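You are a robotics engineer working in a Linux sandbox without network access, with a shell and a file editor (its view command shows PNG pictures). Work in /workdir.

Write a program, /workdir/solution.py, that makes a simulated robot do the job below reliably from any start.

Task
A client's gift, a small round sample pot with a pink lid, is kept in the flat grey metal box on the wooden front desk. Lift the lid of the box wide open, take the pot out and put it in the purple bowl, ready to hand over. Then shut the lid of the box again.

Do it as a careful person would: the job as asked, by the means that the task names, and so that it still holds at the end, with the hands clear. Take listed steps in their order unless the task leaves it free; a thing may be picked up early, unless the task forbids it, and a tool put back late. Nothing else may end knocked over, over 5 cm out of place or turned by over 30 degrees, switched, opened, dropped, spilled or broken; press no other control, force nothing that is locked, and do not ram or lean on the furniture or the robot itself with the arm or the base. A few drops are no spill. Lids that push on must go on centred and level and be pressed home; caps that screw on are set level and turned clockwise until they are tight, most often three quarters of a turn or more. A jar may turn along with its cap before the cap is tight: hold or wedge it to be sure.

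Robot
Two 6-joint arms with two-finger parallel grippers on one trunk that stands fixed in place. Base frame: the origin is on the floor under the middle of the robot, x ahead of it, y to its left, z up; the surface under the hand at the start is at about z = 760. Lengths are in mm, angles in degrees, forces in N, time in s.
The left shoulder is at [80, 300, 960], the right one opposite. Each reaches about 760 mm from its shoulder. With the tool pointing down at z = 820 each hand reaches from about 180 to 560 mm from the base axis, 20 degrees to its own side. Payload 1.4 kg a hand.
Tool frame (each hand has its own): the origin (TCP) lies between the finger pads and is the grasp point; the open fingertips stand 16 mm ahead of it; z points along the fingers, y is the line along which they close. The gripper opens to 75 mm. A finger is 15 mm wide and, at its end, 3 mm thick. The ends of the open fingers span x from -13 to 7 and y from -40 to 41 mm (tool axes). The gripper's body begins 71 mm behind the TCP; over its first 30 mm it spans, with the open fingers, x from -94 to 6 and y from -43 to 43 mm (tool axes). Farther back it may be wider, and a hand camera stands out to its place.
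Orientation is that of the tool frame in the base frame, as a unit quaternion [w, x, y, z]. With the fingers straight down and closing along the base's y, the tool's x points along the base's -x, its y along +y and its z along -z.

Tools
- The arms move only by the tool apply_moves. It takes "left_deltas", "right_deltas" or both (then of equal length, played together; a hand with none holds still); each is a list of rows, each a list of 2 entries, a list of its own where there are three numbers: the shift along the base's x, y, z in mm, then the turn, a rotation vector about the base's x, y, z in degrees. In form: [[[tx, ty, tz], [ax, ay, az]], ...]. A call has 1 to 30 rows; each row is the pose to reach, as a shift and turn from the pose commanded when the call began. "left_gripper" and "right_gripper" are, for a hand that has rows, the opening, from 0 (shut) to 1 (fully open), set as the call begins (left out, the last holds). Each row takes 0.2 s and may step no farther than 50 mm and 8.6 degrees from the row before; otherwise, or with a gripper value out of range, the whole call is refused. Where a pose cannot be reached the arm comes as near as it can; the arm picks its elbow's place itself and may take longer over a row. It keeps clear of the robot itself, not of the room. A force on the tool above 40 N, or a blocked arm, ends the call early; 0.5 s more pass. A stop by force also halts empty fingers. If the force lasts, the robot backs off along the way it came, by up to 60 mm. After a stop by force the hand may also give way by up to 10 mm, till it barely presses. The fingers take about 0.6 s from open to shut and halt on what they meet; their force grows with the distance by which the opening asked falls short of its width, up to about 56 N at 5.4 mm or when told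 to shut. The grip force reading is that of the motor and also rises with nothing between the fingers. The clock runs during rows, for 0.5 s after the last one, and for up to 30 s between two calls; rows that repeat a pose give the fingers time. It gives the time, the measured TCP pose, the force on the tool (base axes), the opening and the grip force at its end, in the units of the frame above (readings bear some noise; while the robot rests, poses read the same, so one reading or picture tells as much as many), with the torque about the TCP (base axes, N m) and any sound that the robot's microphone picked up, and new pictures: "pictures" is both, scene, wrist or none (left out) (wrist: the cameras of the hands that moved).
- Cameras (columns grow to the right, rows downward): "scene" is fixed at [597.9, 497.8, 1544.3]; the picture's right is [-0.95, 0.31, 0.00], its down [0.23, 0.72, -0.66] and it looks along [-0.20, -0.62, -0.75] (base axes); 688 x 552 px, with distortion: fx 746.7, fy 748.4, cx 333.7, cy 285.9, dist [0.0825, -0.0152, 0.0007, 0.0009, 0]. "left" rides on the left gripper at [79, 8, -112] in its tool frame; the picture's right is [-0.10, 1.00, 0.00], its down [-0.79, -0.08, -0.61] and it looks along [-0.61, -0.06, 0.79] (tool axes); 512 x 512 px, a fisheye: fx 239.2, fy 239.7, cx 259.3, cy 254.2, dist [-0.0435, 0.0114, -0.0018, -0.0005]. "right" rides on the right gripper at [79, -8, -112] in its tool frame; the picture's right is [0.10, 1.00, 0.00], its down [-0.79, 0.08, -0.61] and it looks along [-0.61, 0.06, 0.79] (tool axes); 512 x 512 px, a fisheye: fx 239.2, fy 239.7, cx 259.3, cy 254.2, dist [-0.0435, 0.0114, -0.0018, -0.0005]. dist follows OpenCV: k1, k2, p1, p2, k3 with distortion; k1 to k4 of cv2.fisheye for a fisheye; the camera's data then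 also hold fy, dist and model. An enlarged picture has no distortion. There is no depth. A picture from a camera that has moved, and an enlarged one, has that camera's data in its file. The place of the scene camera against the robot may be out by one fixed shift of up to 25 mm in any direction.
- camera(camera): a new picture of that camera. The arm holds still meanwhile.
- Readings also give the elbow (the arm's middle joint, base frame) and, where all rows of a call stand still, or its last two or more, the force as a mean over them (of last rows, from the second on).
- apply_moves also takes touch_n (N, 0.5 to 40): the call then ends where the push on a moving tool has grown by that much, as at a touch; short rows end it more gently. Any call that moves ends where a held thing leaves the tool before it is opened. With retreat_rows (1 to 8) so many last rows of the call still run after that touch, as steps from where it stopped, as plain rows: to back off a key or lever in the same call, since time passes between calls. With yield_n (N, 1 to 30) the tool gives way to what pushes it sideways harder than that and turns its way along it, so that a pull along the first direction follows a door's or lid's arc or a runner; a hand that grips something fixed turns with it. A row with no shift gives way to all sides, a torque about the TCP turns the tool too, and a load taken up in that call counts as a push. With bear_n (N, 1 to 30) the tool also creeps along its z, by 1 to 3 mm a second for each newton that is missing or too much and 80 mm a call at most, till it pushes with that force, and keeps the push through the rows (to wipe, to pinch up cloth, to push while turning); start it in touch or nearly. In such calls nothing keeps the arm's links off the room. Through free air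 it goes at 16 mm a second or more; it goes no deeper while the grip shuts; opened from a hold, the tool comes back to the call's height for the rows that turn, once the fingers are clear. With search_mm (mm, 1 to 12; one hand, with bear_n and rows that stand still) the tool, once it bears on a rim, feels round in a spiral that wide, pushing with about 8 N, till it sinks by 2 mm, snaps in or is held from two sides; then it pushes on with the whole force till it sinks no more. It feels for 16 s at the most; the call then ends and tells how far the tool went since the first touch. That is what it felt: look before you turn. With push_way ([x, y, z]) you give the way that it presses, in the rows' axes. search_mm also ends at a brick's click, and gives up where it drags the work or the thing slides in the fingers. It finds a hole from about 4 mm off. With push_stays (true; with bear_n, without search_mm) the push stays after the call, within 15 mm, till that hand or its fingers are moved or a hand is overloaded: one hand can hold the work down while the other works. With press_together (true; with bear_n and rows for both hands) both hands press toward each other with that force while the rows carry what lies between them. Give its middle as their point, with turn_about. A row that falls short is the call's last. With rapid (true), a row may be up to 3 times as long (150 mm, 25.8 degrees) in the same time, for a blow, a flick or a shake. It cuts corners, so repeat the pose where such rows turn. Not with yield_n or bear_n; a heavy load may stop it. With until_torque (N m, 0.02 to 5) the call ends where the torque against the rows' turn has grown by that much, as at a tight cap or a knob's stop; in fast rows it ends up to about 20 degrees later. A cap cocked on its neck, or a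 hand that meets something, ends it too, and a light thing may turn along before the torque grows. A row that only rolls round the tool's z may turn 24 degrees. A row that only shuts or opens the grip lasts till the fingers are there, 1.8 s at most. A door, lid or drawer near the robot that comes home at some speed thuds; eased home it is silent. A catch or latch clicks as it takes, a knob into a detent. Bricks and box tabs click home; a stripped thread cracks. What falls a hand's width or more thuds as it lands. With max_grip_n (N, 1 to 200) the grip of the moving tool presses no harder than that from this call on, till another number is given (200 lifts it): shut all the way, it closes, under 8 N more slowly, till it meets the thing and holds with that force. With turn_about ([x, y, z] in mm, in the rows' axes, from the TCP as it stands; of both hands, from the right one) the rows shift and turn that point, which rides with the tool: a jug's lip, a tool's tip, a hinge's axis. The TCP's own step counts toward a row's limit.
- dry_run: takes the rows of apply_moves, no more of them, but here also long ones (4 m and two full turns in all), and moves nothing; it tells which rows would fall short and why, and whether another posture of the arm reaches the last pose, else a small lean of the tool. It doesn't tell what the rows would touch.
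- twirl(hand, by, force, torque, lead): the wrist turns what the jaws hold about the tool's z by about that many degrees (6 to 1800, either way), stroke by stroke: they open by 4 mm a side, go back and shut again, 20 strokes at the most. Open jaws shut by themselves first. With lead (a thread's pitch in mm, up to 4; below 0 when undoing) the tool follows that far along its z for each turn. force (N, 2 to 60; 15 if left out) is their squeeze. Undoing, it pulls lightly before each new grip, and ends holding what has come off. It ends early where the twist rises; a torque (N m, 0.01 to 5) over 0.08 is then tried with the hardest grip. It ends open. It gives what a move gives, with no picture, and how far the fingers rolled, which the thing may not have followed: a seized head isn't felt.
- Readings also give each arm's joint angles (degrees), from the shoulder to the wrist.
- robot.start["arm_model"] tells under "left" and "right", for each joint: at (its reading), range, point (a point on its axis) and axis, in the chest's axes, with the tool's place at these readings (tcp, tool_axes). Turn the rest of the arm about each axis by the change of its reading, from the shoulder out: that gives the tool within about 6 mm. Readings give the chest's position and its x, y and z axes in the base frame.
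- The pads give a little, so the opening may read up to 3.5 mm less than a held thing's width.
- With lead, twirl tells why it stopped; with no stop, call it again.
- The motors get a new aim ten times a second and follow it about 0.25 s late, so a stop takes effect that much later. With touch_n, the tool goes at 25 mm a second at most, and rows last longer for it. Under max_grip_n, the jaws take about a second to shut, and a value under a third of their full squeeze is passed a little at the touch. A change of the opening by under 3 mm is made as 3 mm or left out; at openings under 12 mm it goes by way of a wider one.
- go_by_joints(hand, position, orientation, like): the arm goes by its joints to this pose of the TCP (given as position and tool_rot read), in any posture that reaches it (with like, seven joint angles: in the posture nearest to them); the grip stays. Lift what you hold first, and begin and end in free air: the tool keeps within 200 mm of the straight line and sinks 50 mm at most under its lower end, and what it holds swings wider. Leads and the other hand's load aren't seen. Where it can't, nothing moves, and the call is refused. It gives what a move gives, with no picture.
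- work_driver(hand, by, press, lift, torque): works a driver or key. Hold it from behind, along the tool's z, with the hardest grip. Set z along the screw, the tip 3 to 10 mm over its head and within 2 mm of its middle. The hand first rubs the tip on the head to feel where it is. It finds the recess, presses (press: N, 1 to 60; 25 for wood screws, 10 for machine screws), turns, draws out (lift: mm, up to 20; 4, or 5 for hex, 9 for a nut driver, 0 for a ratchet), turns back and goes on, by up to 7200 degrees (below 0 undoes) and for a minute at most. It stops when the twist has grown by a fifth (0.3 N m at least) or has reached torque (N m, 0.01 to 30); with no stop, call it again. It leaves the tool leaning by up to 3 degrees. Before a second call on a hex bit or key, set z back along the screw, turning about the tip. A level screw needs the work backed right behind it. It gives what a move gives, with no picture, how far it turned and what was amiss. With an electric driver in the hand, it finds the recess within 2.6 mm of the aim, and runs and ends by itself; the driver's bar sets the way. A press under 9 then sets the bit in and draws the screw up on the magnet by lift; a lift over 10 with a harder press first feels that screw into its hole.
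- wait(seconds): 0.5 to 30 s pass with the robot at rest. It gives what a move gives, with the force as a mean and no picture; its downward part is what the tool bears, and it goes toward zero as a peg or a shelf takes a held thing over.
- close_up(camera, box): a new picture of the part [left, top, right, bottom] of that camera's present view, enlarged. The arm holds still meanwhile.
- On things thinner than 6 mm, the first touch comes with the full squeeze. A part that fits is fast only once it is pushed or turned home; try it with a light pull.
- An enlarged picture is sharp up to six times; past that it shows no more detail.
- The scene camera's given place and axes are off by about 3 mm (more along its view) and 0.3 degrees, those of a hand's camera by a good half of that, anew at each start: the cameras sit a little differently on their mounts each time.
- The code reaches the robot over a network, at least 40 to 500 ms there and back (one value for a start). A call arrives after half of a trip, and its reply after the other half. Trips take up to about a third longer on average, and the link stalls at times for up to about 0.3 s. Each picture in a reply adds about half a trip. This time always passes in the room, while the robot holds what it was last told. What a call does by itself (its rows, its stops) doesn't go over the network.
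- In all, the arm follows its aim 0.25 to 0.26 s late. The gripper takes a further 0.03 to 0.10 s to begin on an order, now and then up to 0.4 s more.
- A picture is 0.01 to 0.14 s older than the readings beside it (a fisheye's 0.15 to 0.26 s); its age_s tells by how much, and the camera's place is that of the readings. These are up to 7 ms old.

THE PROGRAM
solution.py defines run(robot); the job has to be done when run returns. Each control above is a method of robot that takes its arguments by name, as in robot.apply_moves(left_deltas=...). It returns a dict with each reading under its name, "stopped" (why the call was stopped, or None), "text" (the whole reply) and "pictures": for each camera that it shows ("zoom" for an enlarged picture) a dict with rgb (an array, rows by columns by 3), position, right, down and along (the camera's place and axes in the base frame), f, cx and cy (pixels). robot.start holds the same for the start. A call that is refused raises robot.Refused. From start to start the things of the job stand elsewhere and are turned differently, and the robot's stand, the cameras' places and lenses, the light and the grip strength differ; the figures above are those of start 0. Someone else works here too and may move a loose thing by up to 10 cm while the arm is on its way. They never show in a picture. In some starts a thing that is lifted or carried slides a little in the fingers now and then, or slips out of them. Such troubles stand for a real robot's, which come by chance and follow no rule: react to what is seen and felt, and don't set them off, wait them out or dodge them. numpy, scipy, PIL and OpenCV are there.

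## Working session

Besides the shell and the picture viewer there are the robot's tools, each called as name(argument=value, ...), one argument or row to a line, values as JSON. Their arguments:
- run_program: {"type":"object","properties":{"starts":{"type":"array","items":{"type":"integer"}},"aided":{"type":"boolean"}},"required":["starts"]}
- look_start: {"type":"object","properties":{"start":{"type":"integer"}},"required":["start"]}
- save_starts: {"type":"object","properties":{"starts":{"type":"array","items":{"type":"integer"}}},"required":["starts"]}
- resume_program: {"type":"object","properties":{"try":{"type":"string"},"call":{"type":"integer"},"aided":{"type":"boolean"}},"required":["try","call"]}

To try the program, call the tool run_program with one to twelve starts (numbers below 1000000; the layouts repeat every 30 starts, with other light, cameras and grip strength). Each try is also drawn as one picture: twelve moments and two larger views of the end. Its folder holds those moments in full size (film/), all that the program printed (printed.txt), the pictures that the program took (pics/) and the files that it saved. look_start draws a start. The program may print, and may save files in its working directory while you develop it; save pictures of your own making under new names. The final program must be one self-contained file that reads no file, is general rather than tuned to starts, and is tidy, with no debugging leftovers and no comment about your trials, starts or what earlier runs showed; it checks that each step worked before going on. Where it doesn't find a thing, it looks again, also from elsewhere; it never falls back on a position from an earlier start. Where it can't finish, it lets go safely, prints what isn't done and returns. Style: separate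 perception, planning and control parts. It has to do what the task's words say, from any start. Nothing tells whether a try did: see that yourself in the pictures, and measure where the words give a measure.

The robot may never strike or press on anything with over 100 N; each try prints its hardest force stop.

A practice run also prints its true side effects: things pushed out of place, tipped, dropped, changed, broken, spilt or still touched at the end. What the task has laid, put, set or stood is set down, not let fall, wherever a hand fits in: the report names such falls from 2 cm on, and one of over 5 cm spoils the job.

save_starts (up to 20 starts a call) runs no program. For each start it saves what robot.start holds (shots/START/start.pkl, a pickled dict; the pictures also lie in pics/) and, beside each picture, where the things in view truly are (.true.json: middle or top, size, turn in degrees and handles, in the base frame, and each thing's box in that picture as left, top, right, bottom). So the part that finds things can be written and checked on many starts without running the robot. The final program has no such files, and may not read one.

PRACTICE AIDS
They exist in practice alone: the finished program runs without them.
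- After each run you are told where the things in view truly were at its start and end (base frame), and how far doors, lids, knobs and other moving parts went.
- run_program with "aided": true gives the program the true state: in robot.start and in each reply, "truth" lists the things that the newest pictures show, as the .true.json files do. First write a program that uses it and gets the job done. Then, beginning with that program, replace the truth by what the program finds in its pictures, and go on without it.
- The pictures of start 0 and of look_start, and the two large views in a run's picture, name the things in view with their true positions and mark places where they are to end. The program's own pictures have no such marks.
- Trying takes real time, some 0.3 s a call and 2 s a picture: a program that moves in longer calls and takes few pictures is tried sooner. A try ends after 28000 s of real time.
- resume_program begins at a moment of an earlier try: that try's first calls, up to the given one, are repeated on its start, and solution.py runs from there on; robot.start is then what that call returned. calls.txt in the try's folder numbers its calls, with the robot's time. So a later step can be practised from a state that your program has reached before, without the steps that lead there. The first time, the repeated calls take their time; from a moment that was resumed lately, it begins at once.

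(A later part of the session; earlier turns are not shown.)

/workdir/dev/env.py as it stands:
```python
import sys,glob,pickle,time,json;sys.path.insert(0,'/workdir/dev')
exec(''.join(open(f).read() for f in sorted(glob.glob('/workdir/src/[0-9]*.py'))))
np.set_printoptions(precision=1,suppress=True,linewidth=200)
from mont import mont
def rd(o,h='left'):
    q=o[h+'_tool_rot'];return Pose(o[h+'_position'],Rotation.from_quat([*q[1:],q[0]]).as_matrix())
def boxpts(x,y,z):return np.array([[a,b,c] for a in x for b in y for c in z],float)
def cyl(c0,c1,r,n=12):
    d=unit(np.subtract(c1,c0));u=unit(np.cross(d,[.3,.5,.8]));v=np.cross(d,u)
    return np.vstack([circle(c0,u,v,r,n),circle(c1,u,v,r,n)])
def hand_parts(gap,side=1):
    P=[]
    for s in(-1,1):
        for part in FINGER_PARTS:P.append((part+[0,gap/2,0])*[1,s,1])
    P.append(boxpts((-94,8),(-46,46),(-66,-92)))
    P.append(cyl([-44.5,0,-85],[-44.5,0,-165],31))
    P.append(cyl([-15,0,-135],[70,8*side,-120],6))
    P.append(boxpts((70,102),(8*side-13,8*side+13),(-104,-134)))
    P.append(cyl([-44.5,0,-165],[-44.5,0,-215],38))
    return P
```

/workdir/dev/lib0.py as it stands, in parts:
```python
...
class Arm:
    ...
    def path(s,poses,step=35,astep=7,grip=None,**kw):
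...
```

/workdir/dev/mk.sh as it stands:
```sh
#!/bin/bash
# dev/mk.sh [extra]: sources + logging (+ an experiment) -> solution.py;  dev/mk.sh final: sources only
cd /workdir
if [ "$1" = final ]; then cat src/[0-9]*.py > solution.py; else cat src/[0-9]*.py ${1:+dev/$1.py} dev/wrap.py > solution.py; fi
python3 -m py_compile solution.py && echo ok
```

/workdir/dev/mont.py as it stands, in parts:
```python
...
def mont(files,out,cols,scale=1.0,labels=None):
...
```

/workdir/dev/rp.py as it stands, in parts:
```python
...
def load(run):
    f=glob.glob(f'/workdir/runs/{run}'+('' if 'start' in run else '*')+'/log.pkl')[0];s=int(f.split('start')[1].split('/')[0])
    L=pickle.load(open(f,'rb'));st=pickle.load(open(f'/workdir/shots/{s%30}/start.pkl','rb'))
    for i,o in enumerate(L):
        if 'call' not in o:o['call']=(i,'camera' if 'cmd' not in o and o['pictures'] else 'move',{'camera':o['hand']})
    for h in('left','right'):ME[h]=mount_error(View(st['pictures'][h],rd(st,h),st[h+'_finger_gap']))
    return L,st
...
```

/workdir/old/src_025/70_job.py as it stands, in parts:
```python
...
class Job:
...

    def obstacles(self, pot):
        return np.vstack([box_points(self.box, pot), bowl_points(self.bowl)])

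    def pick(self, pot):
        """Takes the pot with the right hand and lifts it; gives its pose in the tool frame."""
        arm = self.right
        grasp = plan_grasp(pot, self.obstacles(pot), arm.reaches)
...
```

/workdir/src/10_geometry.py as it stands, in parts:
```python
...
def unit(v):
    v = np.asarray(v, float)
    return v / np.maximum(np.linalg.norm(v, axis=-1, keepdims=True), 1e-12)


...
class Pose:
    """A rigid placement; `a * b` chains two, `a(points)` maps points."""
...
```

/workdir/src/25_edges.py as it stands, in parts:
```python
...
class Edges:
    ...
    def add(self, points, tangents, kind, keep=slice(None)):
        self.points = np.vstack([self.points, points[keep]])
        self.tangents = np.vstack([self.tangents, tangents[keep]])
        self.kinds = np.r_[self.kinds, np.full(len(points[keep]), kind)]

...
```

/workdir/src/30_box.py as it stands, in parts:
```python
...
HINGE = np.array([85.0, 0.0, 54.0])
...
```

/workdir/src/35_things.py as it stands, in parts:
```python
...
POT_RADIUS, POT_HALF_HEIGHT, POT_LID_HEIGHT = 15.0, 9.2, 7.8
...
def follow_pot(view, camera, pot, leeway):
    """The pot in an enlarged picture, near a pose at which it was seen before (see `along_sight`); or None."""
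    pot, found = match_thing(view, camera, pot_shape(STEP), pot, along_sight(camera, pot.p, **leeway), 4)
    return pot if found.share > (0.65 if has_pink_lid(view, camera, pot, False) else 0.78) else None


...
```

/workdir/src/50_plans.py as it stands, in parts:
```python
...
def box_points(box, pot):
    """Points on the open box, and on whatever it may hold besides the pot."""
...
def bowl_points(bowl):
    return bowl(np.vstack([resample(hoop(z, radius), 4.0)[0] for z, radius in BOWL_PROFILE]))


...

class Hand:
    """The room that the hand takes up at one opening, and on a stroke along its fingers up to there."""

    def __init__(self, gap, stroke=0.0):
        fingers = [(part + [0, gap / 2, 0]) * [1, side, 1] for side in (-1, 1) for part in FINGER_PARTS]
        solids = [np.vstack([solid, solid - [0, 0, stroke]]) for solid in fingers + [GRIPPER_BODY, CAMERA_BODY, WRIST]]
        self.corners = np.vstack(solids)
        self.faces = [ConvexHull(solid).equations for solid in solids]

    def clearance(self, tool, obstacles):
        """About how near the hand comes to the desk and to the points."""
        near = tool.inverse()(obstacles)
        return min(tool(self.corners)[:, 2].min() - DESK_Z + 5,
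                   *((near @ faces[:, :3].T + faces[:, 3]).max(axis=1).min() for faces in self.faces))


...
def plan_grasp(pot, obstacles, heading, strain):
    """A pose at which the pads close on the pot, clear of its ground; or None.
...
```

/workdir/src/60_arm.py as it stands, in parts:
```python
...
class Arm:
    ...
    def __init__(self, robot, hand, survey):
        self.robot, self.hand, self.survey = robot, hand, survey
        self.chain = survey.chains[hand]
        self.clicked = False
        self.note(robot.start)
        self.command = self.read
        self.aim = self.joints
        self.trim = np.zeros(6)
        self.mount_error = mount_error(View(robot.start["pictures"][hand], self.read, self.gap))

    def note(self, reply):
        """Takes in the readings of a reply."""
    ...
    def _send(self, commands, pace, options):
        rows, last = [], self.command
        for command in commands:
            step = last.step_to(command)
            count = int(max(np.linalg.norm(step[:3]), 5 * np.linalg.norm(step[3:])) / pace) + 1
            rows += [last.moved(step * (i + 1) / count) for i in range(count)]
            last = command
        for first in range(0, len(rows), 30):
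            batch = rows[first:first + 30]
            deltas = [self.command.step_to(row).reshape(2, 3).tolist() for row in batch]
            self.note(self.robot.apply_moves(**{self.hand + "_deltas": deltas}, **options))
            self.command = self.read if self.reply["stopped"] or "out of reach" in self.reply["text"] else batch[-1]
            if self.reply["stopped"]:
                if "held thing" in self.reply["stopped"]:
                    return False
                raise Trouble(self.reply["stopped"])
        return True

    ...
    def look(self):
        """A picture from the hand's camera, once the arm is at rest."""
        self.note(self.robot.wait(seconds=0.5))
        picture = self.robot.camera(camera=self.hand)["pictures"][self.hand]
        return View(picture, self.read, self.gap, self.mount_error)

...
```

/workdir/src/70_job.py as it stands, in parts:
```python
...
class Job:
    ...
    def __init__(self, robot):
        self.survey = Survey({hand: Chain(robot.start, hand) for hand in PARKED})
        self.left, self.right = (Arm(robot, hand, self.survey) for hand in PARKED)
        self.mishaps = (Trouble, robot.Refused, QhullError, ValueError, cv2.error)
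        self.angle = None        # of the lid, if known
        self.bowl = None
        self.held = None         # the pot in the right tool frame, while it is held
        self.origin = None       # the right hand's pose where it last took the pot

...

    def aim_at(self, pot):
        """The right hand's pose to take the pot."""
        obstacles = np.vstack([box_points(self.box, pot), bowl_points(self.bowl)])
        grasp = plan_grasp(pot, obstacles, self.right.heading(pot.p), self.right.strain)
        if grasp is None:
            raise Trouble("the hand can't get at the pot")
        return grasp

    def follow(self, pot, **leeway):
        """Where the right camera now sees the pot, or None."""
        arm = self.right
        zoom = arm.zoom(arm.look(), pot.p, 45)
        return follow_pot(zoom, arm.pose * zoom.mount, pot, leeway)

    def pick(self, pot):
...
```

```bash
cd /workdir && python3 - <<'E'
import sys;sys.path.insert(0,'/workdir/dev')
import pickle,numpy as np,glob
np.set_printoptions(precision=1,suppress=True,linewidth=200)
for d in sorted(glob.glob('/workdir/runs/046_*')):
    L=pickle.load(open(d+'/log.pkl','rb'))
    print(d[-3:])
    last=None
    for i,o in enumerate(L[:260]):
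        if o['call'][1]=='apply_moves':
            if 'reach' in o['text'] or 'short' in o['text']:print('   ',i+1,o['tag'],[l for l in o['text'].split('\n') if 'reach' in l or 'short' in l])
            p=np.array(o['right_position'])
            if np.linalg.norm(p-[380,-300,1000])<50 and (last is None or np.abs(p-last).max()>1):print('     parked',i+1,o['tag'],p,'est',L[i+1]['est']['right'][0] if i+1<len(L) else '');last=p
E
```

```text
102
     parked 88  [ 373.9 -300.5 1002.5] est [ 376.8 -301.3  999.6]
     parked 134 withdraw [ 379.5 -301.  1005.7] est [ 379.7 -302.3 1003.3]
     parked 145  [ 378.6 -298.2 1001. ] est [ 378.7 -299.5  998.6]
     parked 158 pot_in_box [ 379.  -298.2 1002.3] est [ 378.8 -299.1  998.5]
     parked 191 withdraw [ 382.7 -302.  1000.7] est [ 383.5 -302.   998. ]
     parked 202  [ 377.3 -299.3 1000.6] est [ 378.1 -299.3  997.9]
     parked 214 pot_in_box [ 377.9 -300.  1001.9] est [ 378.3 -299.1  997.9]
     parked 251 withdraw [ 380.  -302.2  999.3] est [ 381.  -301.9  996.5]
103
     parked 97  [ 383.9 -299.1  999.4] est [ 376.5 -300.6  993.1]
     parked 138 withdraw [ 386.3 -297.  1001.6] est [ 377.1 -298.6  996.5]
     parked 149  [ 387.1 -298.1 1000.6] est [ 377.9 -299.6  995.5]
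     parked 168 withdraw [ 384.  -300.1  996.3] est [ 375.4 -300.5  991.3]
     parked 179  [ 385.3 -301.7 1002.6] est [ 376.8 -302.   997.5]
     parked 199 withdraw [ 385.7 -301.3  993.9] est [ 377.  -301.2  989. ]
     parked 210  [ 385.7 -301.1 1002.5] est [ 377.2 -301.   997.4]
     parked 229 withdraw [ 385.2 -300.4  996.7] est [ 376.5 -300.   991.7]
     parked 240  [ 387.4 -301.2 1001.9] est [ 378.8 -300.8  996.7]
     parked 259 withdraw [ 385.3 -301.1  998.5] est [ 376.6 -300.5  993.6]
104
     parked 93  [ 382.2 -297.3  996.7] est [ 379.1 -298.5  993. ]
     parked 135 withdraw [ 381.1 -298.5  994.4] est [ 376.3 -299.8  991.5]
     parked 157 pot_in_box [ 382.1 -298.6  995.8] est [ 376.6 -299.2  991.8]
     parked 172 withdraw [ 385.1 -297.2  994.4] est [ 381.3 -298.9  991.5]
     parked 183  [ 381.7 -298.2  992.7] est [ 377.9 -299.8  989.9]
     parked 195 pot_in_box [ 382.2 -298.6  994. ] est [ 377.9 -300.   990. ]
     parked 210 withdraw [ 386.3 -299.8  995.2] est [ 382.4 -301.8  992.4]
     parked 221  [ 382.2 -296.3  993.7] est [ 378.3 -298.2  991.1]
     parked 232 pot_in_box [ 382.3 -296.7  995. ] est [ 378.4 -298.3  991.1]
     parked 247 withdraw [ 386.4 -298.4  995.7] est [ 382.2 -300.4  993.1]
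     parked 258  [ 379.6 -297.6  993.4] est [ 375.4 -299.5  991.1]
105
     parked 86  [ 380.1 -296.4 1001.8] est [ 378.1 -299.6  996.1]
     parked 125 withdraw [ 385.4 -297.4 1003.9] est [ 379.6 -300.1  999.2]
     parked 136  [ 385.2 -296.   997.4] est [ 379.3 -298.7  992.8]
     parked 140 pot_in_box [ 385.5 -297.1  997.8] est [ 379.2 -298.3  992.9]
     parked 166 pot_in_box [ 385.9 -297.2  999.4] est [ 379.2 -298.6  992.8]
     parked 210 shut_lid [ 380.2 -300.2  995. ] est [ 375.2 -301.9  990.4]
     parked 227 swing [ 380.7 -300.1  996.1] est [ 375.4 -302.   990.3]
     parked 256 shut_lid [ 381.  -300.1  997.2] est 
106
     parked 88  [ 385.7 -297.2 1008.9] est [ 379.8 -300.1 1000.4]
     parked 129 withdraw [ 392.7 -295.8 1002.6] est [ 379.5 -301.3  995.8]
     parked 130 withdraw [ 393.3 -295.8 1003.7] est [ 379.5 -301.3  995.8]
     parked 140  [ 393.  -294.6 1000.9] est [ 379.7 -300.1  994.2]
     parked 153 pot_in_box [ 393.4 -294.8 1002.4] est [ 379.8 -300.2  994.1]
     parked 214 shut_lid [ 389.1 -294.5  998.7] est [ 376.5 -300.3  991. ]
107
     parked 87  [ 383.8 -298.4 1009.6] est [ 378.2 -300.2 1003.1]
     parked 128 withdraw [ 390.2 -297.2 1004.1] est [ 379.4 -300.9  998.6]
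     parked 190 shut_lid [ 391.  -299.9 1003.4] est [ 379.5 -301.4  998.3]
     parked 223 lay_lid_down [ 389.9 -300.4 1003.6] est [ 379.5 -301.3  998.4]
108
     parked 90  [ 382.7 -300.   997.2] est [ 379.9 -300.8  993.2]
     parked 131 withdraw [ 381.7 -298.2  994.6] est [ 376.6 -299.1  991.8]
     parked 142  [ 385.6 -298.7  998.4] est [ 380.5 -299.6  995.5]
     parked 183 withdraw [ 385.  -299.7  996.4] est [ 380.8 -300.8  993.2]
     parked 184 withdraw [ 381.8 -300.4  996.3] est [ 380.8 -300.8  993.2]
     parked 194  [ 386.8 -297.3  999.6] est [ 382.6 -298.4  996.4]
     parked 213 pot_in_box [ 385.6 -297.9  999.3] est [ 382.6 -298.1  996.4]
     parked 234 withdraw [ 386.6 -298.1  997.2] est [ 382.5 -299.1  993.9]
     parked 245  [ 386.  -297.5  998.8] est [ 381.9 -298.5  995.6]
109
     parked 86  [ 379.7 -313.2  981. ] est [ 379.6 -317.4  976.4]
     parked 129 withdraw [ 382.4 -309.2  985.1] est [ 379.  -315.4  981.6]
     parked 140  [ 385.2 -310.5  979. ] est [ 381.7 -316.7  975.5]
     parked 153 pot_in_box [ 385.9 -310.9  980.5] est [ 381.8 -316.8  975.5]
     parked 194 withdraw [ 387.7 -311.   981.2] est [ 384.3 -316.7  978.1]
     parked 205  [ 384.3 -309.5  979.9] est [ 380.9 -315.2  976.9]
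     parked 226 pot_in_box [ 384.9 -309.5  981.3] est [ 381.1 -315.3  976.8]
110
     parked 101  [ 376.4 -297.   995.4] est [ 374.3 -300.4  988.6]
     parked 139 withdraw [ 381.6 -297.1 1003.3] est [ 373.2 -302.8  998.3]
     parked 142  [ 386.  -295.4 1000.3] est [ 377.6 -301.3  995.2]
     parked 181 withdraw [ 384.8 -297.1  998.9] est [ 376.2 -302.8  993.9]
     parked 184  [ 386.1 -295.4  998.4] est [ 377.6 -301.2  993.4]
     parked 225 withdraw [ 383.6 -294.7  994.5] est [ 374.4 -300.2  989.8]
     parked 236  [ 383.6 -293.4  994.7] est [ 374.4 -298.9  990. ]
111
     parked 101  [ 382.4 -305.3 1009.4] est [ 378.3 -300.  1004.9]
     parked 142 withdraw [ 382.3 -307.7 1001.5] est [ 378.8 -299.8  999.6]
     parked 154 find_box [ 382.2 -307.1 1002.6] est [ 378.5 -298.8 1000.1]
     parked 173 pot_in_box [ 382.9 -307.6 1003.8] est [ 378.4 -298.4 1000.1]
     parked 226 shut_lid [ 379.1 -307.   998.9] est [ 381.8 -299.7  997.4]
     parked 248 swing [ 378.  -307.7  998.9] est [ 382.1 -299.7  997.4]
```

```bash
cd /workdir && python3 - <<'E'
import sys;sys.path.insert(0,'/workdir/dev')
import pickle,numpy as np,glob
np.set_printoptions(precision=1,suppress=True,linewidth=200)
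for d in ['046_start109','046_start110','046_start103']:
    L=pickle.load(open('/workdir/runs/'+d+'/log.pkl','rb'))
    k=next(i for i,o in enumerate(L) if o.get('stopped'))
    print(d)
    for i in range(k-4,k+5):
        o=L[i];print('  ',i+1,o['tag'],o['call'][1],o['right_position'],o['right_joint angles'],o['right_wrist_force'],o['left_finger_gap'],'STOP' if i==k else '')
print(L[k]['text'][:400])
E
```

```text
046_start109
   67 swing_open apply_moves [467.5, 59.7, 839.0] [28.4, 57.3, 0.0, 64.2, 33.9, 52.4, 37.5] [4.4, -1.7, -2.4] 74.7 
   68 swing_open apply_moves [467.5, 59.7, 839.0] [28.4, 57.3, 0.0, 64.2, 33.9, 52.4, 37.5] [5.1, -2.0, -3.2] 37.8 
   69 swing_open apply_moves [468.1, 60.3, 840.5] [28.3, 57.3, 0.0, 64.2, 33.5, 51.9, 37.5] [4.4, -3.2, -2.6] 27.7 
   70 swing apply_moves [469.9, 62.3, 842.8] [28.3, 57.2, 0.0, 64.2, 32.7, 51.4, 37.6] [-3.3, -6.9, -3.0] 27.5 
   71 swing apply_moves [470.5, 65.3, 844.2] [28.5, 57.2, 0.0, 64.3, 31.8, 51.0, 37.7] [-0.4, -0.1, -0.5] 25.0 STOP
   72 swing_open apply_moves [469.9, -36.3, 935.2] [33.3, 34.2, 0.0, 71.4, 48.3, 94.5, 11.2] [1.8, 0.5, -0.5] 25.0 
   73 swing apply_moves [469.8, -36.2, 935.2] [33.3, 34.2, 0.0, 71.4, 48.3, 94.5, 11.2] [3.6, 1.7, 0.4] 22.2 
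   74 swing apply_moves [469.8, -36.1, 935.2] [33.3, 34.2, 0.0, 71.5, 48.3, 94.5, 11.2] [3.1, 1.8, 0.2] 17.9 
   75 swing apply_moves [469.8, -36.1, 935.2] [33.3, 34.2, 0.0, 71.5, 48.3, 94.5, 11.2] [4.4, 2.3, 0.4] 14.2 
046_start110
   84 swing_open apply_moves [416.2, 67.0, 841.0] [32.7, 45.5, 0.0, 85.6, 20.0, 56.3, 41.2] [5.5, -3.3, -4.5] 27.7 
   85 swing apply_moves [419.4, 69.1, 846.7] [32.7, 45.0, 0.0, 85.6, 19.2, 56.2, 41.2] [2.8, -4.7, -1.5] 27.1 
   86 swing apply_moves [422.1, 72.5, 852.5] [32.7, 44.6, 0.0, 85.6, 18.0, 55.6, 41.2] [2.6, -4.6, -1.5] 25.7 
   87 swing_open apply_moves [409.7, -13.2, 963.4] [40.3, 23.6, 0.0, 81.4, 47.1, 95.8, 11.9] [4.8, 4.2, -0.8] 25.4 
   88 swing apply_moves [409.8, -13.5, 962.9] [40.3, 23.7, 0.0, 81.5, 47.1, 95.7, 12.0] [-0.1, -0.1, 0.3] 22.1 STOP
   89 swing apply_moves [409.8, -13.5, 963.0] [40.3, 23.7, 0.0, 81.5, 47.1, 95.7, 12.0] [-0.7, -1.1, -0.7] 19.8 
   90 swing apply_moves [409.8, -13.5, 963.0] [40.3, 23.7, 0.0, 81.5, 47.1, 95.7, 12.0] [-0.3, -0.1, -0.7] 15.8 
   91 swing apply_moves [409.8, -13.5, 963.0] [40.3, 23.7, 0.0, 81.5, 47.1, 95.7, 12.0] [-0.4, 0.3, 0.3] 12.9 
   92 swing apply_moves [409.8, -13.5, 963.0] [40.3, 23.7, 0.0, 81.5, 47.1, 95.7, 12.0] [0.2, -0.6, -0.5] 12.5 
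046_start103
   83 swing_open apply_moves [414.0, -12.2, 968.0] [39.9, 23.1, 0.0, 81.6, 45.9, 95.2, 12.0] [3.0, 1.3, -1.1] 25.2 
   84 swing apply_moves [414.0, -12.0, 968.0] [39.9, 23.1, 0.0, 81.6, 45.9, 95.1, 12.0] [1.3, 0.1, -0.7] 22.5 
   85 swing apply_moves [414.0, -12.0, 968.2] [39.9, 23.1, 0.0, 81.6, 45.9, 95.1, 12.0] [1.3, 0.2, -1.7] 20.0 
   86 swing apply_moves [414.0, -11.9, 968.3] [39.9, 23.1, 0.0, 81.6, 45.9, 95.1, 12.0] [1.3, 0.1, -1.6] 17.5 
   87 swing apply_moves [414.2, -12.1, 967.9] [39.8, 23.1, 0.0, 81.6, 45.9, 95.1, 12.0] [-0.5, 0.1, -0.2] 15.5 STOP
   88 swing apply_moves [414.2, -12.1, 968.0] [39.8, 23.1, 0.0, 81.6, 45.9, 95.1, 12.0] [-0.2, -0.9, -1.0] 12.5 
   89 swing apply_moves [414.2, -12.1, 968.0] [39.8, 23.1, 0.0, 81.6, 45.9, 95.1, 12.0] [-0.6, 0.2, 0.5] 11.8 
   90 swing apply_moves [414.2, -12.1, 968.0] [39.8, 23.1, 0.0, 81.6, 45.9, 95.1, 12.0] [-0.2, 0.2, 0.2] 11.5 
   91 swing apply_moves [414.2, -12.1, 968.0] [39.8, 23.1, 0.0, 81.6, 45.9, 95.1, 12.0] [-0.1, 0.0, -0.6] 11.2 
clock: 110.4
left_position: [512.0, 155.1, 988.9]
left_tool_rot: [0.427, 0.562, 0.585, 0.399]
left_wrist_force: [1.2, 0.2, -0.9]
left_wrist_torque: [0.03, -0.14, 0.03]
left_finger_gap: 15.5
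left_gripper_force: 8.3
left_joint angles: [32.4, 12.0, 0.0, 127.5, -28.1, 119.8, -75.8]
left_elbow: [122.8, 259.8, 1218.0]
right_position: [414.2, -12.1, 967.9]
right_tool_rot: [0.247, -0.221, 0.941, 0.072]
ri
```

```bash
cd /workdir && timeout 500 python3 - <<'E'
import pickle,glob,re,collections,os
C=collections.Counter()
for f in sorted(glob.glob('/workdir/runs/*/log.pkl')):
    if os.path.getsize(f)>4e8:continue
    try:L=pickle.load(open(f,'rb'))
    except Exception as e:continue
    for o in L:
        if not isinstance(o,dict):continue
        t=o.get('text','')
        for l in t.split('\n'):
            if 'reach' in l or 'stopped' in l or 'command' in l or 'short' in l:C[(re.sub(r'-?\d+\.?\d*','N',l)[:260],bool(o.get('stopped')))]+=1
for k,v in C.most_common():print(v,k)
E
```

```text
37 ('stopped in row N (left hand): the held thing left the tool; the commanded pose is now the measured one', True)
2 ("stopped in row N (left hand): the force on the tool changed by as much as was asked; the commanded pose now lies on the row's line, as far along as the tool got", True)
2 ("right hand out of reach, approached as far as the arm can: row N (row N: the arm can't take that pose from this posture; short by N mm and N degrees)", False)
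2 ('right hand out of reach, approached as far as the arm can: row N (row N: the arm is stretched; short by N mm and N degrees)', False)
1 ('stopped in row N (right hand): the held thing left the tool; the commanded pose is now the measured one', True)
```

```bash
cd /workdir && cp -r src old/src_046 && python3 - <<'E'
import re
def sub(f,a,b):
    s=open(f).read();assert s.count(a)==1,(f,a,s.count(a));open(f,'w').write(s.replace(a,b))
f='src/60_arm.py'
sub(f,"""        self.clicked = False
        self.note(robot.start)
""","""        self.partner = None
        self.clicked = False
        self.note(robot.start)
""")
sub(f,"""            self.command = self.read if self.reply["stopped"] or "out of reach" in self.reply["text"] else batch[-1]
            if self.reply["stopped"]:
                if""","""            self.command = self.read if "out of reach" in self.reply["text"] else batch[-1]
            if self.reply["stopped"]:
                self.partner.note(self.reply)
                self.command, self.partner.command = self.read, self.partner.read       # a stop resets both
                if""")
f='src/70_job.py'
sub(f,"""        self.mishaps =""","""        self.left.partner, self.right.partner = self.right, self.left
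        self.mishaps =""")
sub(f,'''    def aim_at(self, pot):
        """The right hand's pose to take the pot."""
        obstacles = np.vstack([box_points(self.box, pot), bowl_points(self.bowl)])
        grasp = plan_grasp(pot, obstacles, self''','''    def obstacles(self, pot):
        return np.vstack([box_points(self.box, pot), bowl_points(self.bowl)])

    def aim_at(self, pot):
        """The right hand's pose to take the pot."""
        grasp = plan_grasp(pot, self.obstacles(pot), self''')
sub(f,'''        """Where the right camera now sees the pot, or None."""
        arm = self.right
        zoom = arm.zoom(arm.look(), pot.p, 45)
        return follow_pot(zoom, arm.pose * zoom.mount, pot, leeway)
''','''        """Where the right camera now sees the pot, or None; one behind the box or the bowl stays as last seen."""
        arm = self.right
        zoom = arm.zoom(arm.look(), pot.p, 45)
        camera = arm.pose * zoom.mount
        if is_hidden(pot, camera.p, self.obstacles(pot)):
            return pot
        return follow_pot(zoom, camera, pot, leeway)
''')
f='src/50_plans.py'
sub(f,'''class Hand:
''','''def is_hidden(pot, eye, obstacles):
    """Tells whether any of the points lie in front of the pot."""
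    sight, offsets = unit(eye - pot.p), obstacles - pot.p
    nearer = offsets[offsets @ sight > POT_RADIUS]
    return bool(np.any(np.linalg.norm(np.cross(nearer, sight), axis=1) < 0.7 * POT_RADIUS))


class Hand:
''')
E
cat > dev/hid.py <<'E'
from env import *
# how near obstacles come to the line of sight at each follow look
for d in sorted(glob.glob('/workdir/runs/046_*')):
    L=pickle.load(open(d+'/log.pkl','rb'));out=[]
    for i,o in enumerate(L):
        if o['tag']=='pick' and o['call'][1]=='close_up':
            T={x['name']:x for x in o.get('truth',[])}
            if 'sample pot of cream' not in T:continue
            box=Pose(*o['est']['box']);off=box(HINGE)-T['cash box lid']['pivot'] if 'cash box lid' in T else 0
            pot=Pose(np.add(T['sample pot of cream']['centre'],off))
            bowl=Pose(np.add(T['mask bowl']['centre'],[0,0,-28])+off) if 'mask bowl' in T else Pose([0,0,0])
            eye=Pose(*o['est']['right'])([79,-8,-112])
            ob=np.vstack([box_points(box,pot),bowl_points(bowl)])
            s=unit(eye-pot.p);v=ob-pot.p;v=v[v@s>15]
            out.append('%d:%.0f'%(i+1,np.linalg.norm(np.cross(v,s),axis=1).min()))
    print(d[-3:],' '.join(out))
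E
cd dev && python3 hid.py; cd ..; for d in runs/046_*; do echo -n "${d: -3}: "; grep follow_pot $d/dev.txt | sed 's/ cpu.*//; s/\[[^]]*\] *\[[^]]*\]/ok/; s/follow_pot//; s/share//' | tr -s ' ' | tr '\n' ';'; echo; done
```

```text
102 107:27 113:21 187:4 243:6 247:3 303:7 307:3 364:6 421:6
103 116:27 120:21
104 112:25 117:20 168:4 206:3 243:3 280:4 318:3
105 105:31 109:27 179:22 186:16
106 107:31 112:27 181:21 187:18
107 106:34 110:31 158:41 162:38
108 109:29 114:21
109 105:20 113:13 183:28 190:48 250:60 257:46 310:33 370:62 377:53 430:52
110 120:27 127:21 161:23 168:20 203:28 208:21 282:2 390:3
111 120:33 124:29 194:65 201:67
102:  107 ok 0.89; 113 ok 0.85; 187 None 0.54; 243 ok 0.66; 247 None 0.55; 303 ok 0.66; 307 None 0.55; 364 None 0.64; 421 None 0.64;
103:  116 ok 0.87; 120 ok 0.87;
104:  112 ok 0.77; 117 ok 0.72; 168 None 0.53; 206 None 0.54; 243 None 0.52; 280 None 0.48; 318 None 0.53;
105:  105 ok 0.88; 109 ok 0.89; 179 ok 0.99; 186 ok 0.99;
106:  107 ok 0.85; 112 ok 0.89; 181 ok 0.96; 187 ok 0.98;
107:  106 ok 0.82; 110 ok 0.77; 158 ok 0.95; 162 ok 0.91;
108:  109 ok 0.83; 114 ok 0.80;
109:  105 ok 0.85; 113 ok 0.84; 183 ok 0.88; 190 None 0.05; 250 ok 0.83; 257 ok 0.82; 310 None 0.55; 370 ok 0.85; 377 ok 0.83; 430 None 0.63;
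110:  120 ok 0.88; 127 ok 0.85; 161 ok 0.85; 168 ok 0.82; 203 ok 0.88; 208 ok 0.84; 282 None 0.16; 390 None 0.16;
111:  120 ok 0.82; 124 ok 0.81; 194 ok 0.74; 201 ok 0.72;
```

```bash
cd /workdir && python3 - <<'E'
def sub(f,a,b):
    s=open(f).read();assert s.count(a)==1,(f,a,s.count(a));open(f,'w').write(s.replace(a,b))
sub('src/70_job.py','''        if is_hidden(pot, camera.p, self.obstacles(pot)):
            return pot
        return follow_pot(zoom, camera, pot, leeway)
''','''        seen = follow_pot(zoom, camera, pot, leeway)
        return pot if seen is None and is_hidden(pot, camera.p, self.obstacles(pot)) else seen
''')
E
grep -n "fit_pot \[" runs/046_start109/dev.txt | cut -c1-120; cd dev; python3 - <<'E'
from env import *
L=pickle.load(open('/workdir/runs/046_start109/log.pkl','rb'))
ims=[];labs=[]
for i in (293,298,310,418,430):
    for j in range(i-1,i-8,-1):
        p=L[j].get('pictures') or {}
        k='zoom' if L[j]['call'][1]=='close_up' else 'left' if L[j]['call'][1]=='camera' else None
        if k and k in p:
            ims.append(cv2.resize(np.asarray(p[k]['rgb'])[...,::-1].copy(),(450,450),interpolation=cv2.INTER_AREA));labs.append(j+1);break
mont(ims,'m1.png',3,1.0,labs)
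E
```

```text
29:  93   fit_pot [0.1 0.6 2.4] [-1.4  2.1  9.7] share 0.98 cpu 0.3
80: 174   fit_pot [-2.1  1.3  0.7] [-0.1 -0.1 10. ] share 0.86 cpu 0.4
116: 239   fit_pot [0.5 2.5 1.2] [-0.  -0.2 10. ] share 0.91 cpu 0.3
144: 298   fit_pot [10.5 86.4 28.5] [-10.   0.  -0.] share 0.51 cpu 1.3
180: 359   fit_pot [-0.2  1.4  2.1] [-0.  -0.2 10. ] share 0.91 cpu 0.4
208: 418   fit_pot [ 9.9 83.3 21.4] [-10.    0.1   0.1] share 0.41 cpu 1.2
```

View /workdir/dev/m1.png

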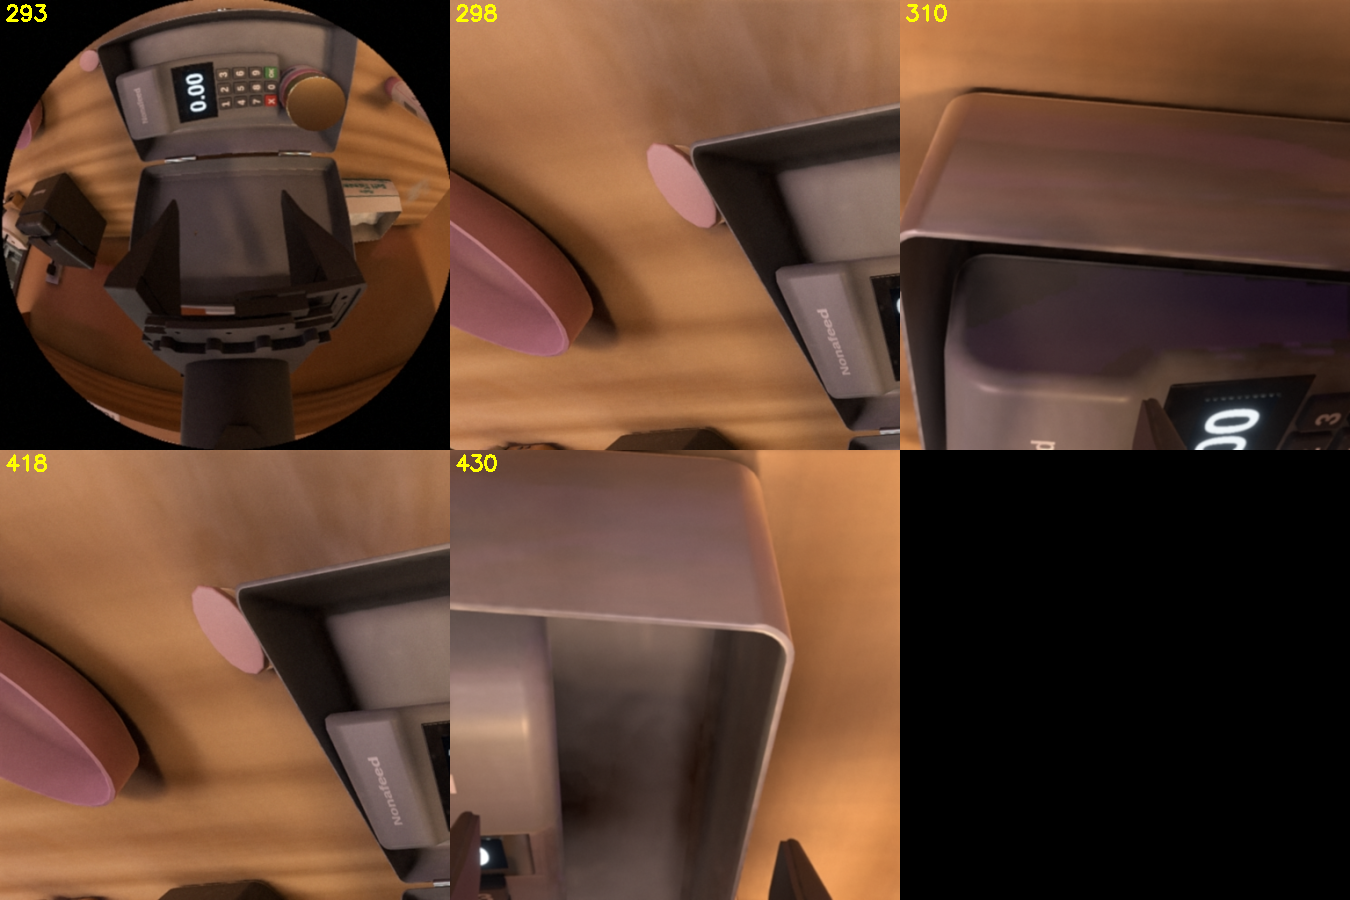

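```bash
cd /workdir && dev/mk.sh e24
```

```text
ok
```

run_program(
  starts=[102,104,109,110,112,113,114,115,116,117],
  aided=true,
)

```text
start 102: the program ran to its end; ended at 388 s after 246 calls; force stops 0; side effects: none; picture: runs/047_start102/film.png
truly, at the start (base frame, mm): cash box lid middle [528.0, 121.0, 836.0], turned to -0.0 degrees (shut 0.0, open 105.0); mask bowl middle [462.0, -107.0, 788.0], turned -95.0 degrees; gift card middle [420.0, -310.0, 760.0], turned -100.0 degrees; body tape measure middle [416.0, 350.0, 768.0], turned -180.0 degrees; tube of hand cream middle [520.0, 350.0, 825.0], turned -100.0 degrees; cash box middle [530.0, 121.0, 786.0], turned -90.0 degrees; receipt printer feed button middle [649.0, -325.0, 891.0], slid to -0.0 (shut 0.0, open 2.0); card reader middle [534.0, 88.0, 804.0], turned 180.0 degrees; dust cloth middle [462.0, 548.0, 763.0], its own corners [[372.0, 660.0, 763.0], [349.0, 464.0, 764.0], [546.0, 440.0, 764.0], [569.0, 636.0, 764.0]], 100% lying open; front desk right top drawer middle [490.0, -450.0, 621.0], slid to 0.0 (shut 0.0, open 343.0); receipt printer middle [720.0, -280.0, 824.0], turned -90.0 degrees; aroma diffuser power switch middle [625.0, -546.0, 786.0], turned to -7.0 degrees (shut -7.0, open 7.0); receipt printer paper lid middle [745.0, -280.0, 879.0], turned to -0.0 degrees (shut 0.0, open 95.0); aroma diffuser lid middle [703.0, -520.0, 879.0], turned to -0.0 degrees (shut 0.0, open 100.0); aroma diffuser middle [696.0, -520.0, 815.0], turned -90.0 degrees; tissue box middle [770.0, 320.0, 796.0], turned -88.0 degrees
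truly, at the end (base frame, mm): cash box lid middle [529.0, 124.0, 836.0], turned to -0.0 degrees (shut 0.0, open 105.0); sample pot of cream middle [460.0, -108.0, 773.0], turned -7.0 degrees; mask bowl middle [462.0, -107.0, 788.0], turned -95.0 degrees; body tape measure middle [416.0, 350.0, 768.0], turned -180.0 degrees; tube of hand cream middle [520.0, 350.0, 825.0], turned -100.0 degrees; gift card middle [420.0, -310.0, 760.0], turned -100.0 degrees; dust cloth middle [462.0, 548.0, 763.0], its own corners [[372.0, 660.0, 763.0], [349.0, 464.0, 764.0], [546.0, 440.0, 764.0], [569.0, 636.0, 764.0]], 100% lying open; cash box middle [531.0, 124.0, 786.0], turned -90.0 degrees; receipt printer paper lid middle [745.0, -280.0, 879.0], turned to -0.0 degrees (shut 0.0, open 95.0); receipt printer middle [720.0, -280.0, 824.0], turned -90.0 degrees; aroma diffuser power switch middle [625.0, -546.0, 786.0], turned to -7.0 degrees (shut -7.0, open 7.0); aroma diffuser lid middle [703.0, -520.0, 879.0], turned to -0.0 degrees (shut 0.0, open 100.0); jar of night cream middle [746.0, 348.0, 1185.0], turned -75.0 degrees; tube of foot balm middle [733.0, -339.0, 1225.0], turned -85.0 degrees; jar of sugar scrub middle [748.0, 267.0, 1185.0], turned -74.0 degrees; tube of sun cream middle [732.0, -206.0, 1225.0], turned -92.0 degrees
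truly, parts that move: cash box lid turns from 0 (shut) to 105 (open) degrees: -0 at the start, -0 to 105 on the way, -0 at the end; receipt printer feed button slides from 0 (shut) to 2 (open) mm: -0 at the start, -0 to -0 on the way, -0 at the end; front desk right top drawer slides from 0 (shut) to 343 (open) mm: 0 at the start, 0 to 0 on the way, 0 at the end; aroma diffuser power switch turns from -7 (shut) to 7 (open) degrees: -7 at the start, -7 to -7 on the way, -7 at the end; receipt printer paper lid turns from 0 (shut) to 95 (open) degrees: -0 at the start, -0 to -0 on the way, -0 at the end; aroma diffuser lid turns from 0 (shut) to 100 (open) degrees: -0 at the start, -0 to -0 on the way, -0 at the end; front desk left top drawer slides from 0 (shut) to 343 (open) mm: 0 at the start, 0 to 0 on the way, 0 at the end; card reader enter key slides from 0 (shut) to 2 (open) mm: -0 at the start, -0 to -0 on the way, -0 at the end
Trouble: the pot slipped out of the fingers

start 104: the program ran to its end; ended at 367 s after 236 calls; force stops 0; side effects: none; picture: runs/047_start104/film.png
truly, at the start (base frame, mm): cash box lid middle [528.0, 121.0, 836.0], turned to -0.0 degrees (shut 0.0, open 105.0); mask bowl middle [542.0, -114.0, 788.0], turned -61.0 degrees; gift card middle [420.0, -310.0, 760.0], turned -100.0 degrees; body tape measure middle [416.0, 350.0, 768.0], turned -180.0 degrees; tube of hand cream middle [520.0, 350.0, 825.0], turned -100.0 degrees; cash box middle [530.0, 121.0, 786.0], turned -90.0 degrees; receipt printer feed button middle [649.0, -325.0, 891.0], slid to -0.0 (shut 0.0, open 2.0); card reader middle [534.0, 88.0, 804.0], turned 180.0 degrees; dust cloth middle [462.0, 548.0, 763.0], its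 own corners [[372.0, 660.0, 763.0], [349.0, 464.0, 764.0], [546.0, 440.0, 764.0], [569.0, 636.0, 764.0]], 100% lying open; receipt printer middle [720.0, -280.0, 824.0], turned -90.0 degrees; front desk left top drawer middle [490.0, 490.0, 621.0], slid to 0.0 (shut 0.0, open 343.0); receipt printer paper lid middle [745.0, -280.0, 879.0], turned to -0.0 degrees (shut 0.0, open 95.0); aroma diffuser power switch middle [625.0, -546.0, 786.0], turned to -7.0 degrees (shut -7.0, open 7.0); aroma diffuser lid middle [703.0, -520.0, 879.0], turned to -0.0 degrees (shut 0.0, open 100.0); aroma diffuser middle [696.0, -520.0, 815.0], turned -90.0 degrees; tissue box middle [770.0, 320.0, 796.0], turned -88.0 degrees
truly, at the end (base frame, mm): cash box lid middle [527.0, 124.0, 836.0], turned to -0.0 degrees (shut 0.0, open 105.0); sample pot of cream middle [539.0, -115.0, 773.0], turned 112.0 degrees; mask bowl middle [542.0, -114.0, 788.0], turned -61.0 degrees; tube of hand cream middle [520.0, 350.0, 825.0], turned -100.0 degrees; body tape measure middle [416.0, 350.0, 768.0], turned -180.0 degrees; gift card middle [420.0, -310.0, 760.0], turned -100.0 degrees; receipt printer feed button middle [649.0, -325.0, 891.0], slid to -0.0 (shut 0.0, open 2.0); dust cloth middle [462.0, 548.0, 763.0], its own corners [[372.0, 660.0, 763.0], [349.0, 464.0, 764.0], [546.0, 440.0, 764.0], [569.0, 636.0, 764.0]], 100% lying open; cash box middle [530.0, 124.0, 786.0], turned -91.0 degrees; receipt printer paper lid middle [745.0, -280.0, 879.0], turned to -0.0 degrees (shut 0.0, open 95.0); receipt printer middle [720.0, -280.0, 824.0], turned -90.0 degrees; aroma diffuser lid middle [703.0, -520.0, 879.0], turned to -0.0 degrees (shut 0.0, open 100.0); aroma diffuser power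 switch middle [625.0, -546.0, 786.0], turned to -7.0 degrees (shut -7.0, open 7.0); tube of foot balm middle [733.0, -339.0, 1225.0], turned -85.0 degrees; jar of night cream middle [746.0, 348.0, 1185.0], turned -75.0 degrees; tube of sun cream middle [732.0, -206.0, 1225.0], turned -92.0 degrees
truly, parts that move: cash box lid turns from 0 (shut) to 105 (open) degrees: -0 at the start, -0 to 105 on the way, -0 at the end; receipt printer feed button slides from 0 (shut) to 2 (open) mm: -0 at the start, -0 to -0 on the way, -0 at the end; front desk left top drawer slides from 0 (shut) to 343 (open) mm: 0 at the start, 0 to 0 on the way, 0 at the end; receipt printer paper lid turns from 0 (shut) to 95 (open) degrees: -0 at the start, -0 to -0 on the way, -0 at the end; aroma diffuser power switch turns from -7 (shut) to 7 (open) degrees: -7 at the start, -7 to -7 on the way, -7 at the end; aroma diffuser lid turns from 0 (shut) to 100 (open) degrees: -0 at the start, -0 to -0 on the way, -0 at the end; front desk right top drawer slides from 0 (shut) to 343 (open) mm: 0 at the start, 0 to 0 on the way, 0 at the end; card reader enter key slides from 0 (shut) to 2 (open) mm: -0 at the start, -0 to -0 on the way, -0 at the end
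Trouble: the pot slipped out of the fingers

start 109: the program ran to its end; ended at 680 s after 420 calls; force stops 0; side effects: none; picture: runs/047_start109/film.png
truly, at the start (base frame, mm): cash box lid middle [528.0, 171.0, 836.0], turned to -0.0 degrees (shut 0.0, open 105.0); mask bowl middle [478.0, -142.0, 788.0], turned -119.0 degrees; gift card middle [420.0, -260.0, 760.0], turned -100.0 degrees; body tape measure middle [416.0, 400.0, 768.0], turned -180.0 degrees; tube of hand cream middle [520.0, 400.0, 825.0], turned -100.0 degrees; cash box middle [530.0, 171.0, 786.0], turned -90.0 degrees; card reader middle [534.0, 138.0, 804.0], turned 180.0 degrees; receipt printer feed button middle [649.0, -275.0, 891.0], slid to -0.0 (shut 0.0, open 2.0); aroma diffuser power switch middle [625.0, -496.0, 786.0], turned to -7.0 degrees (shut -7.0, open 7.0); dust cloth middle [462.0, 598.0, 763.0], its own corners [[372.0, 710.0, 763.0], [349.0, 514.0, 764.0], [546.0, 490.0, 764.0], [569.0, 686.0, 764.0]], 100% lying open; receipt printer middle [720.0, -230.0, 824.0], turned -90.0 degrees; aroma diffuser lid middle [703.0, -470.0, 879.0], turned to -0.0 degrees (shut 0.0, open 100.0); aroma diffuser middle [696.0, -470.0, 815.0], turned -90.0 degrees; receipt printer paper lid middle [745.0, -230.0, 879.0], turned to -0.0 degrees (shut 0.0, open 95.0); front desk left top drawer middle [490.0, 540.0, 621.0], slid to 0.0 (shut 0.0, open 343.0); tissue box middle [770.0, 370.0, 796.0], turned -88.0 degrees
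truly, at the end (base frame, mm): cash box lid middle [528.0, 174.0, 836.0], turned to -0.0 degrees (shut 0.0, open 105.0); sample pot of cream middle [476.0, 83.0, 779.0], turned 154.0 degrees; mask bowl middle [478.0, -142.0, 788.0], turned -119.0 degrees; tube of hand cream middle [520.0, 400.0, 825.0], turned -100.0 degrees; body tape measure middle [416.0, 400.0, 768.0], turned -180.0 degrees; gift card middle [420.0, -260.0, 760.0], turned -100.0 degrees; cash box middle [530.0, 174.0, 786.0], turned -91.0 degrees; card reader middle [532.0, 142.0, 799.0], turned 178.0 degrees; dust cloth middle [462.0, 598.0, 763.0], its own corners [[372.0, 710.0, 763.0], [349.0, 514.0, 764.0], [546.0, 490.0, 764.0], [569.0, 686.0, 764.0]], 100% lying open; aroma diffuser power switch middle [625.0, -496.0, 786.0], turned to -7.0 degrees (shut -7.0, open 7.0); aroma diffuser lid middle [703.0, -470.0, 879.0], turned to -0.0 degrees (shut 0.0, open 100.0); receipt printer paper lid middle [745.0, -230.0, 879.0], turned to -0.0 degrees (shut 0.0, open 95.0); receipt printer middle [720.0, -230.0, 824.0], turned -90.0 degrees; tube of foot balm middle [733.0, -289.0, 1225.0], turned -85.0 degrees; front desk right top drawer middle [490.0, -400.0, 621.0], slid to 0.0 (shut 0.0, open 343.0); aroma diffuser middle [696.0, -470.0, 815.0], turned -90.0 degrees
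truly, parts that move: cash box lid turns from 0 (shut) to 105 (open) degrees: -0 at the start, -0 to 105 on the way, -0 at the end; receipt printer feed button slides from 0 (shut) to 2 (open) mm: -0 at the start, -0 to -0 on the way, -0 at the end; aroma diffuser power switch turns from -7 (shut) to 7 (open) degrees: -7 at the start, -7 to -7 on the way, -7 at the end; aroma diffuser lid turns from 0 (shut) to 100 (open) degrees: -0 at the start, -0 to -0 on the way, -0 at the end; receipt printer paper lid turns from 0 (shut) to 95 (open) degrees: -0 at the start, -0 to -0 on the way, -0 at the end; front desk left top drawer slides from 0 (shut) to 343 (open) mm: 0 at the start, 0 to 0 on the way, 0 at the end; front desk right top drawer slides from 0 (shut) to 343 (open) mm: 0 at the start, 0 to 0 on the way, 0 at the end; front desk right second drawer slides from 0 (shut) to 343 (open) mm: 0 at the start, 0 to 0 on the way, 0 at the end
Trouble: the pot slipped out of the fingers
Trouble: the fingers missed the pot
Trouble: the fingers missed the pot
Trouble: the fingers missed the pot
Trouble: the fingers missed the pot
Trouble: the fingers missed the pot
Not done: the pot isn't in the bowl.

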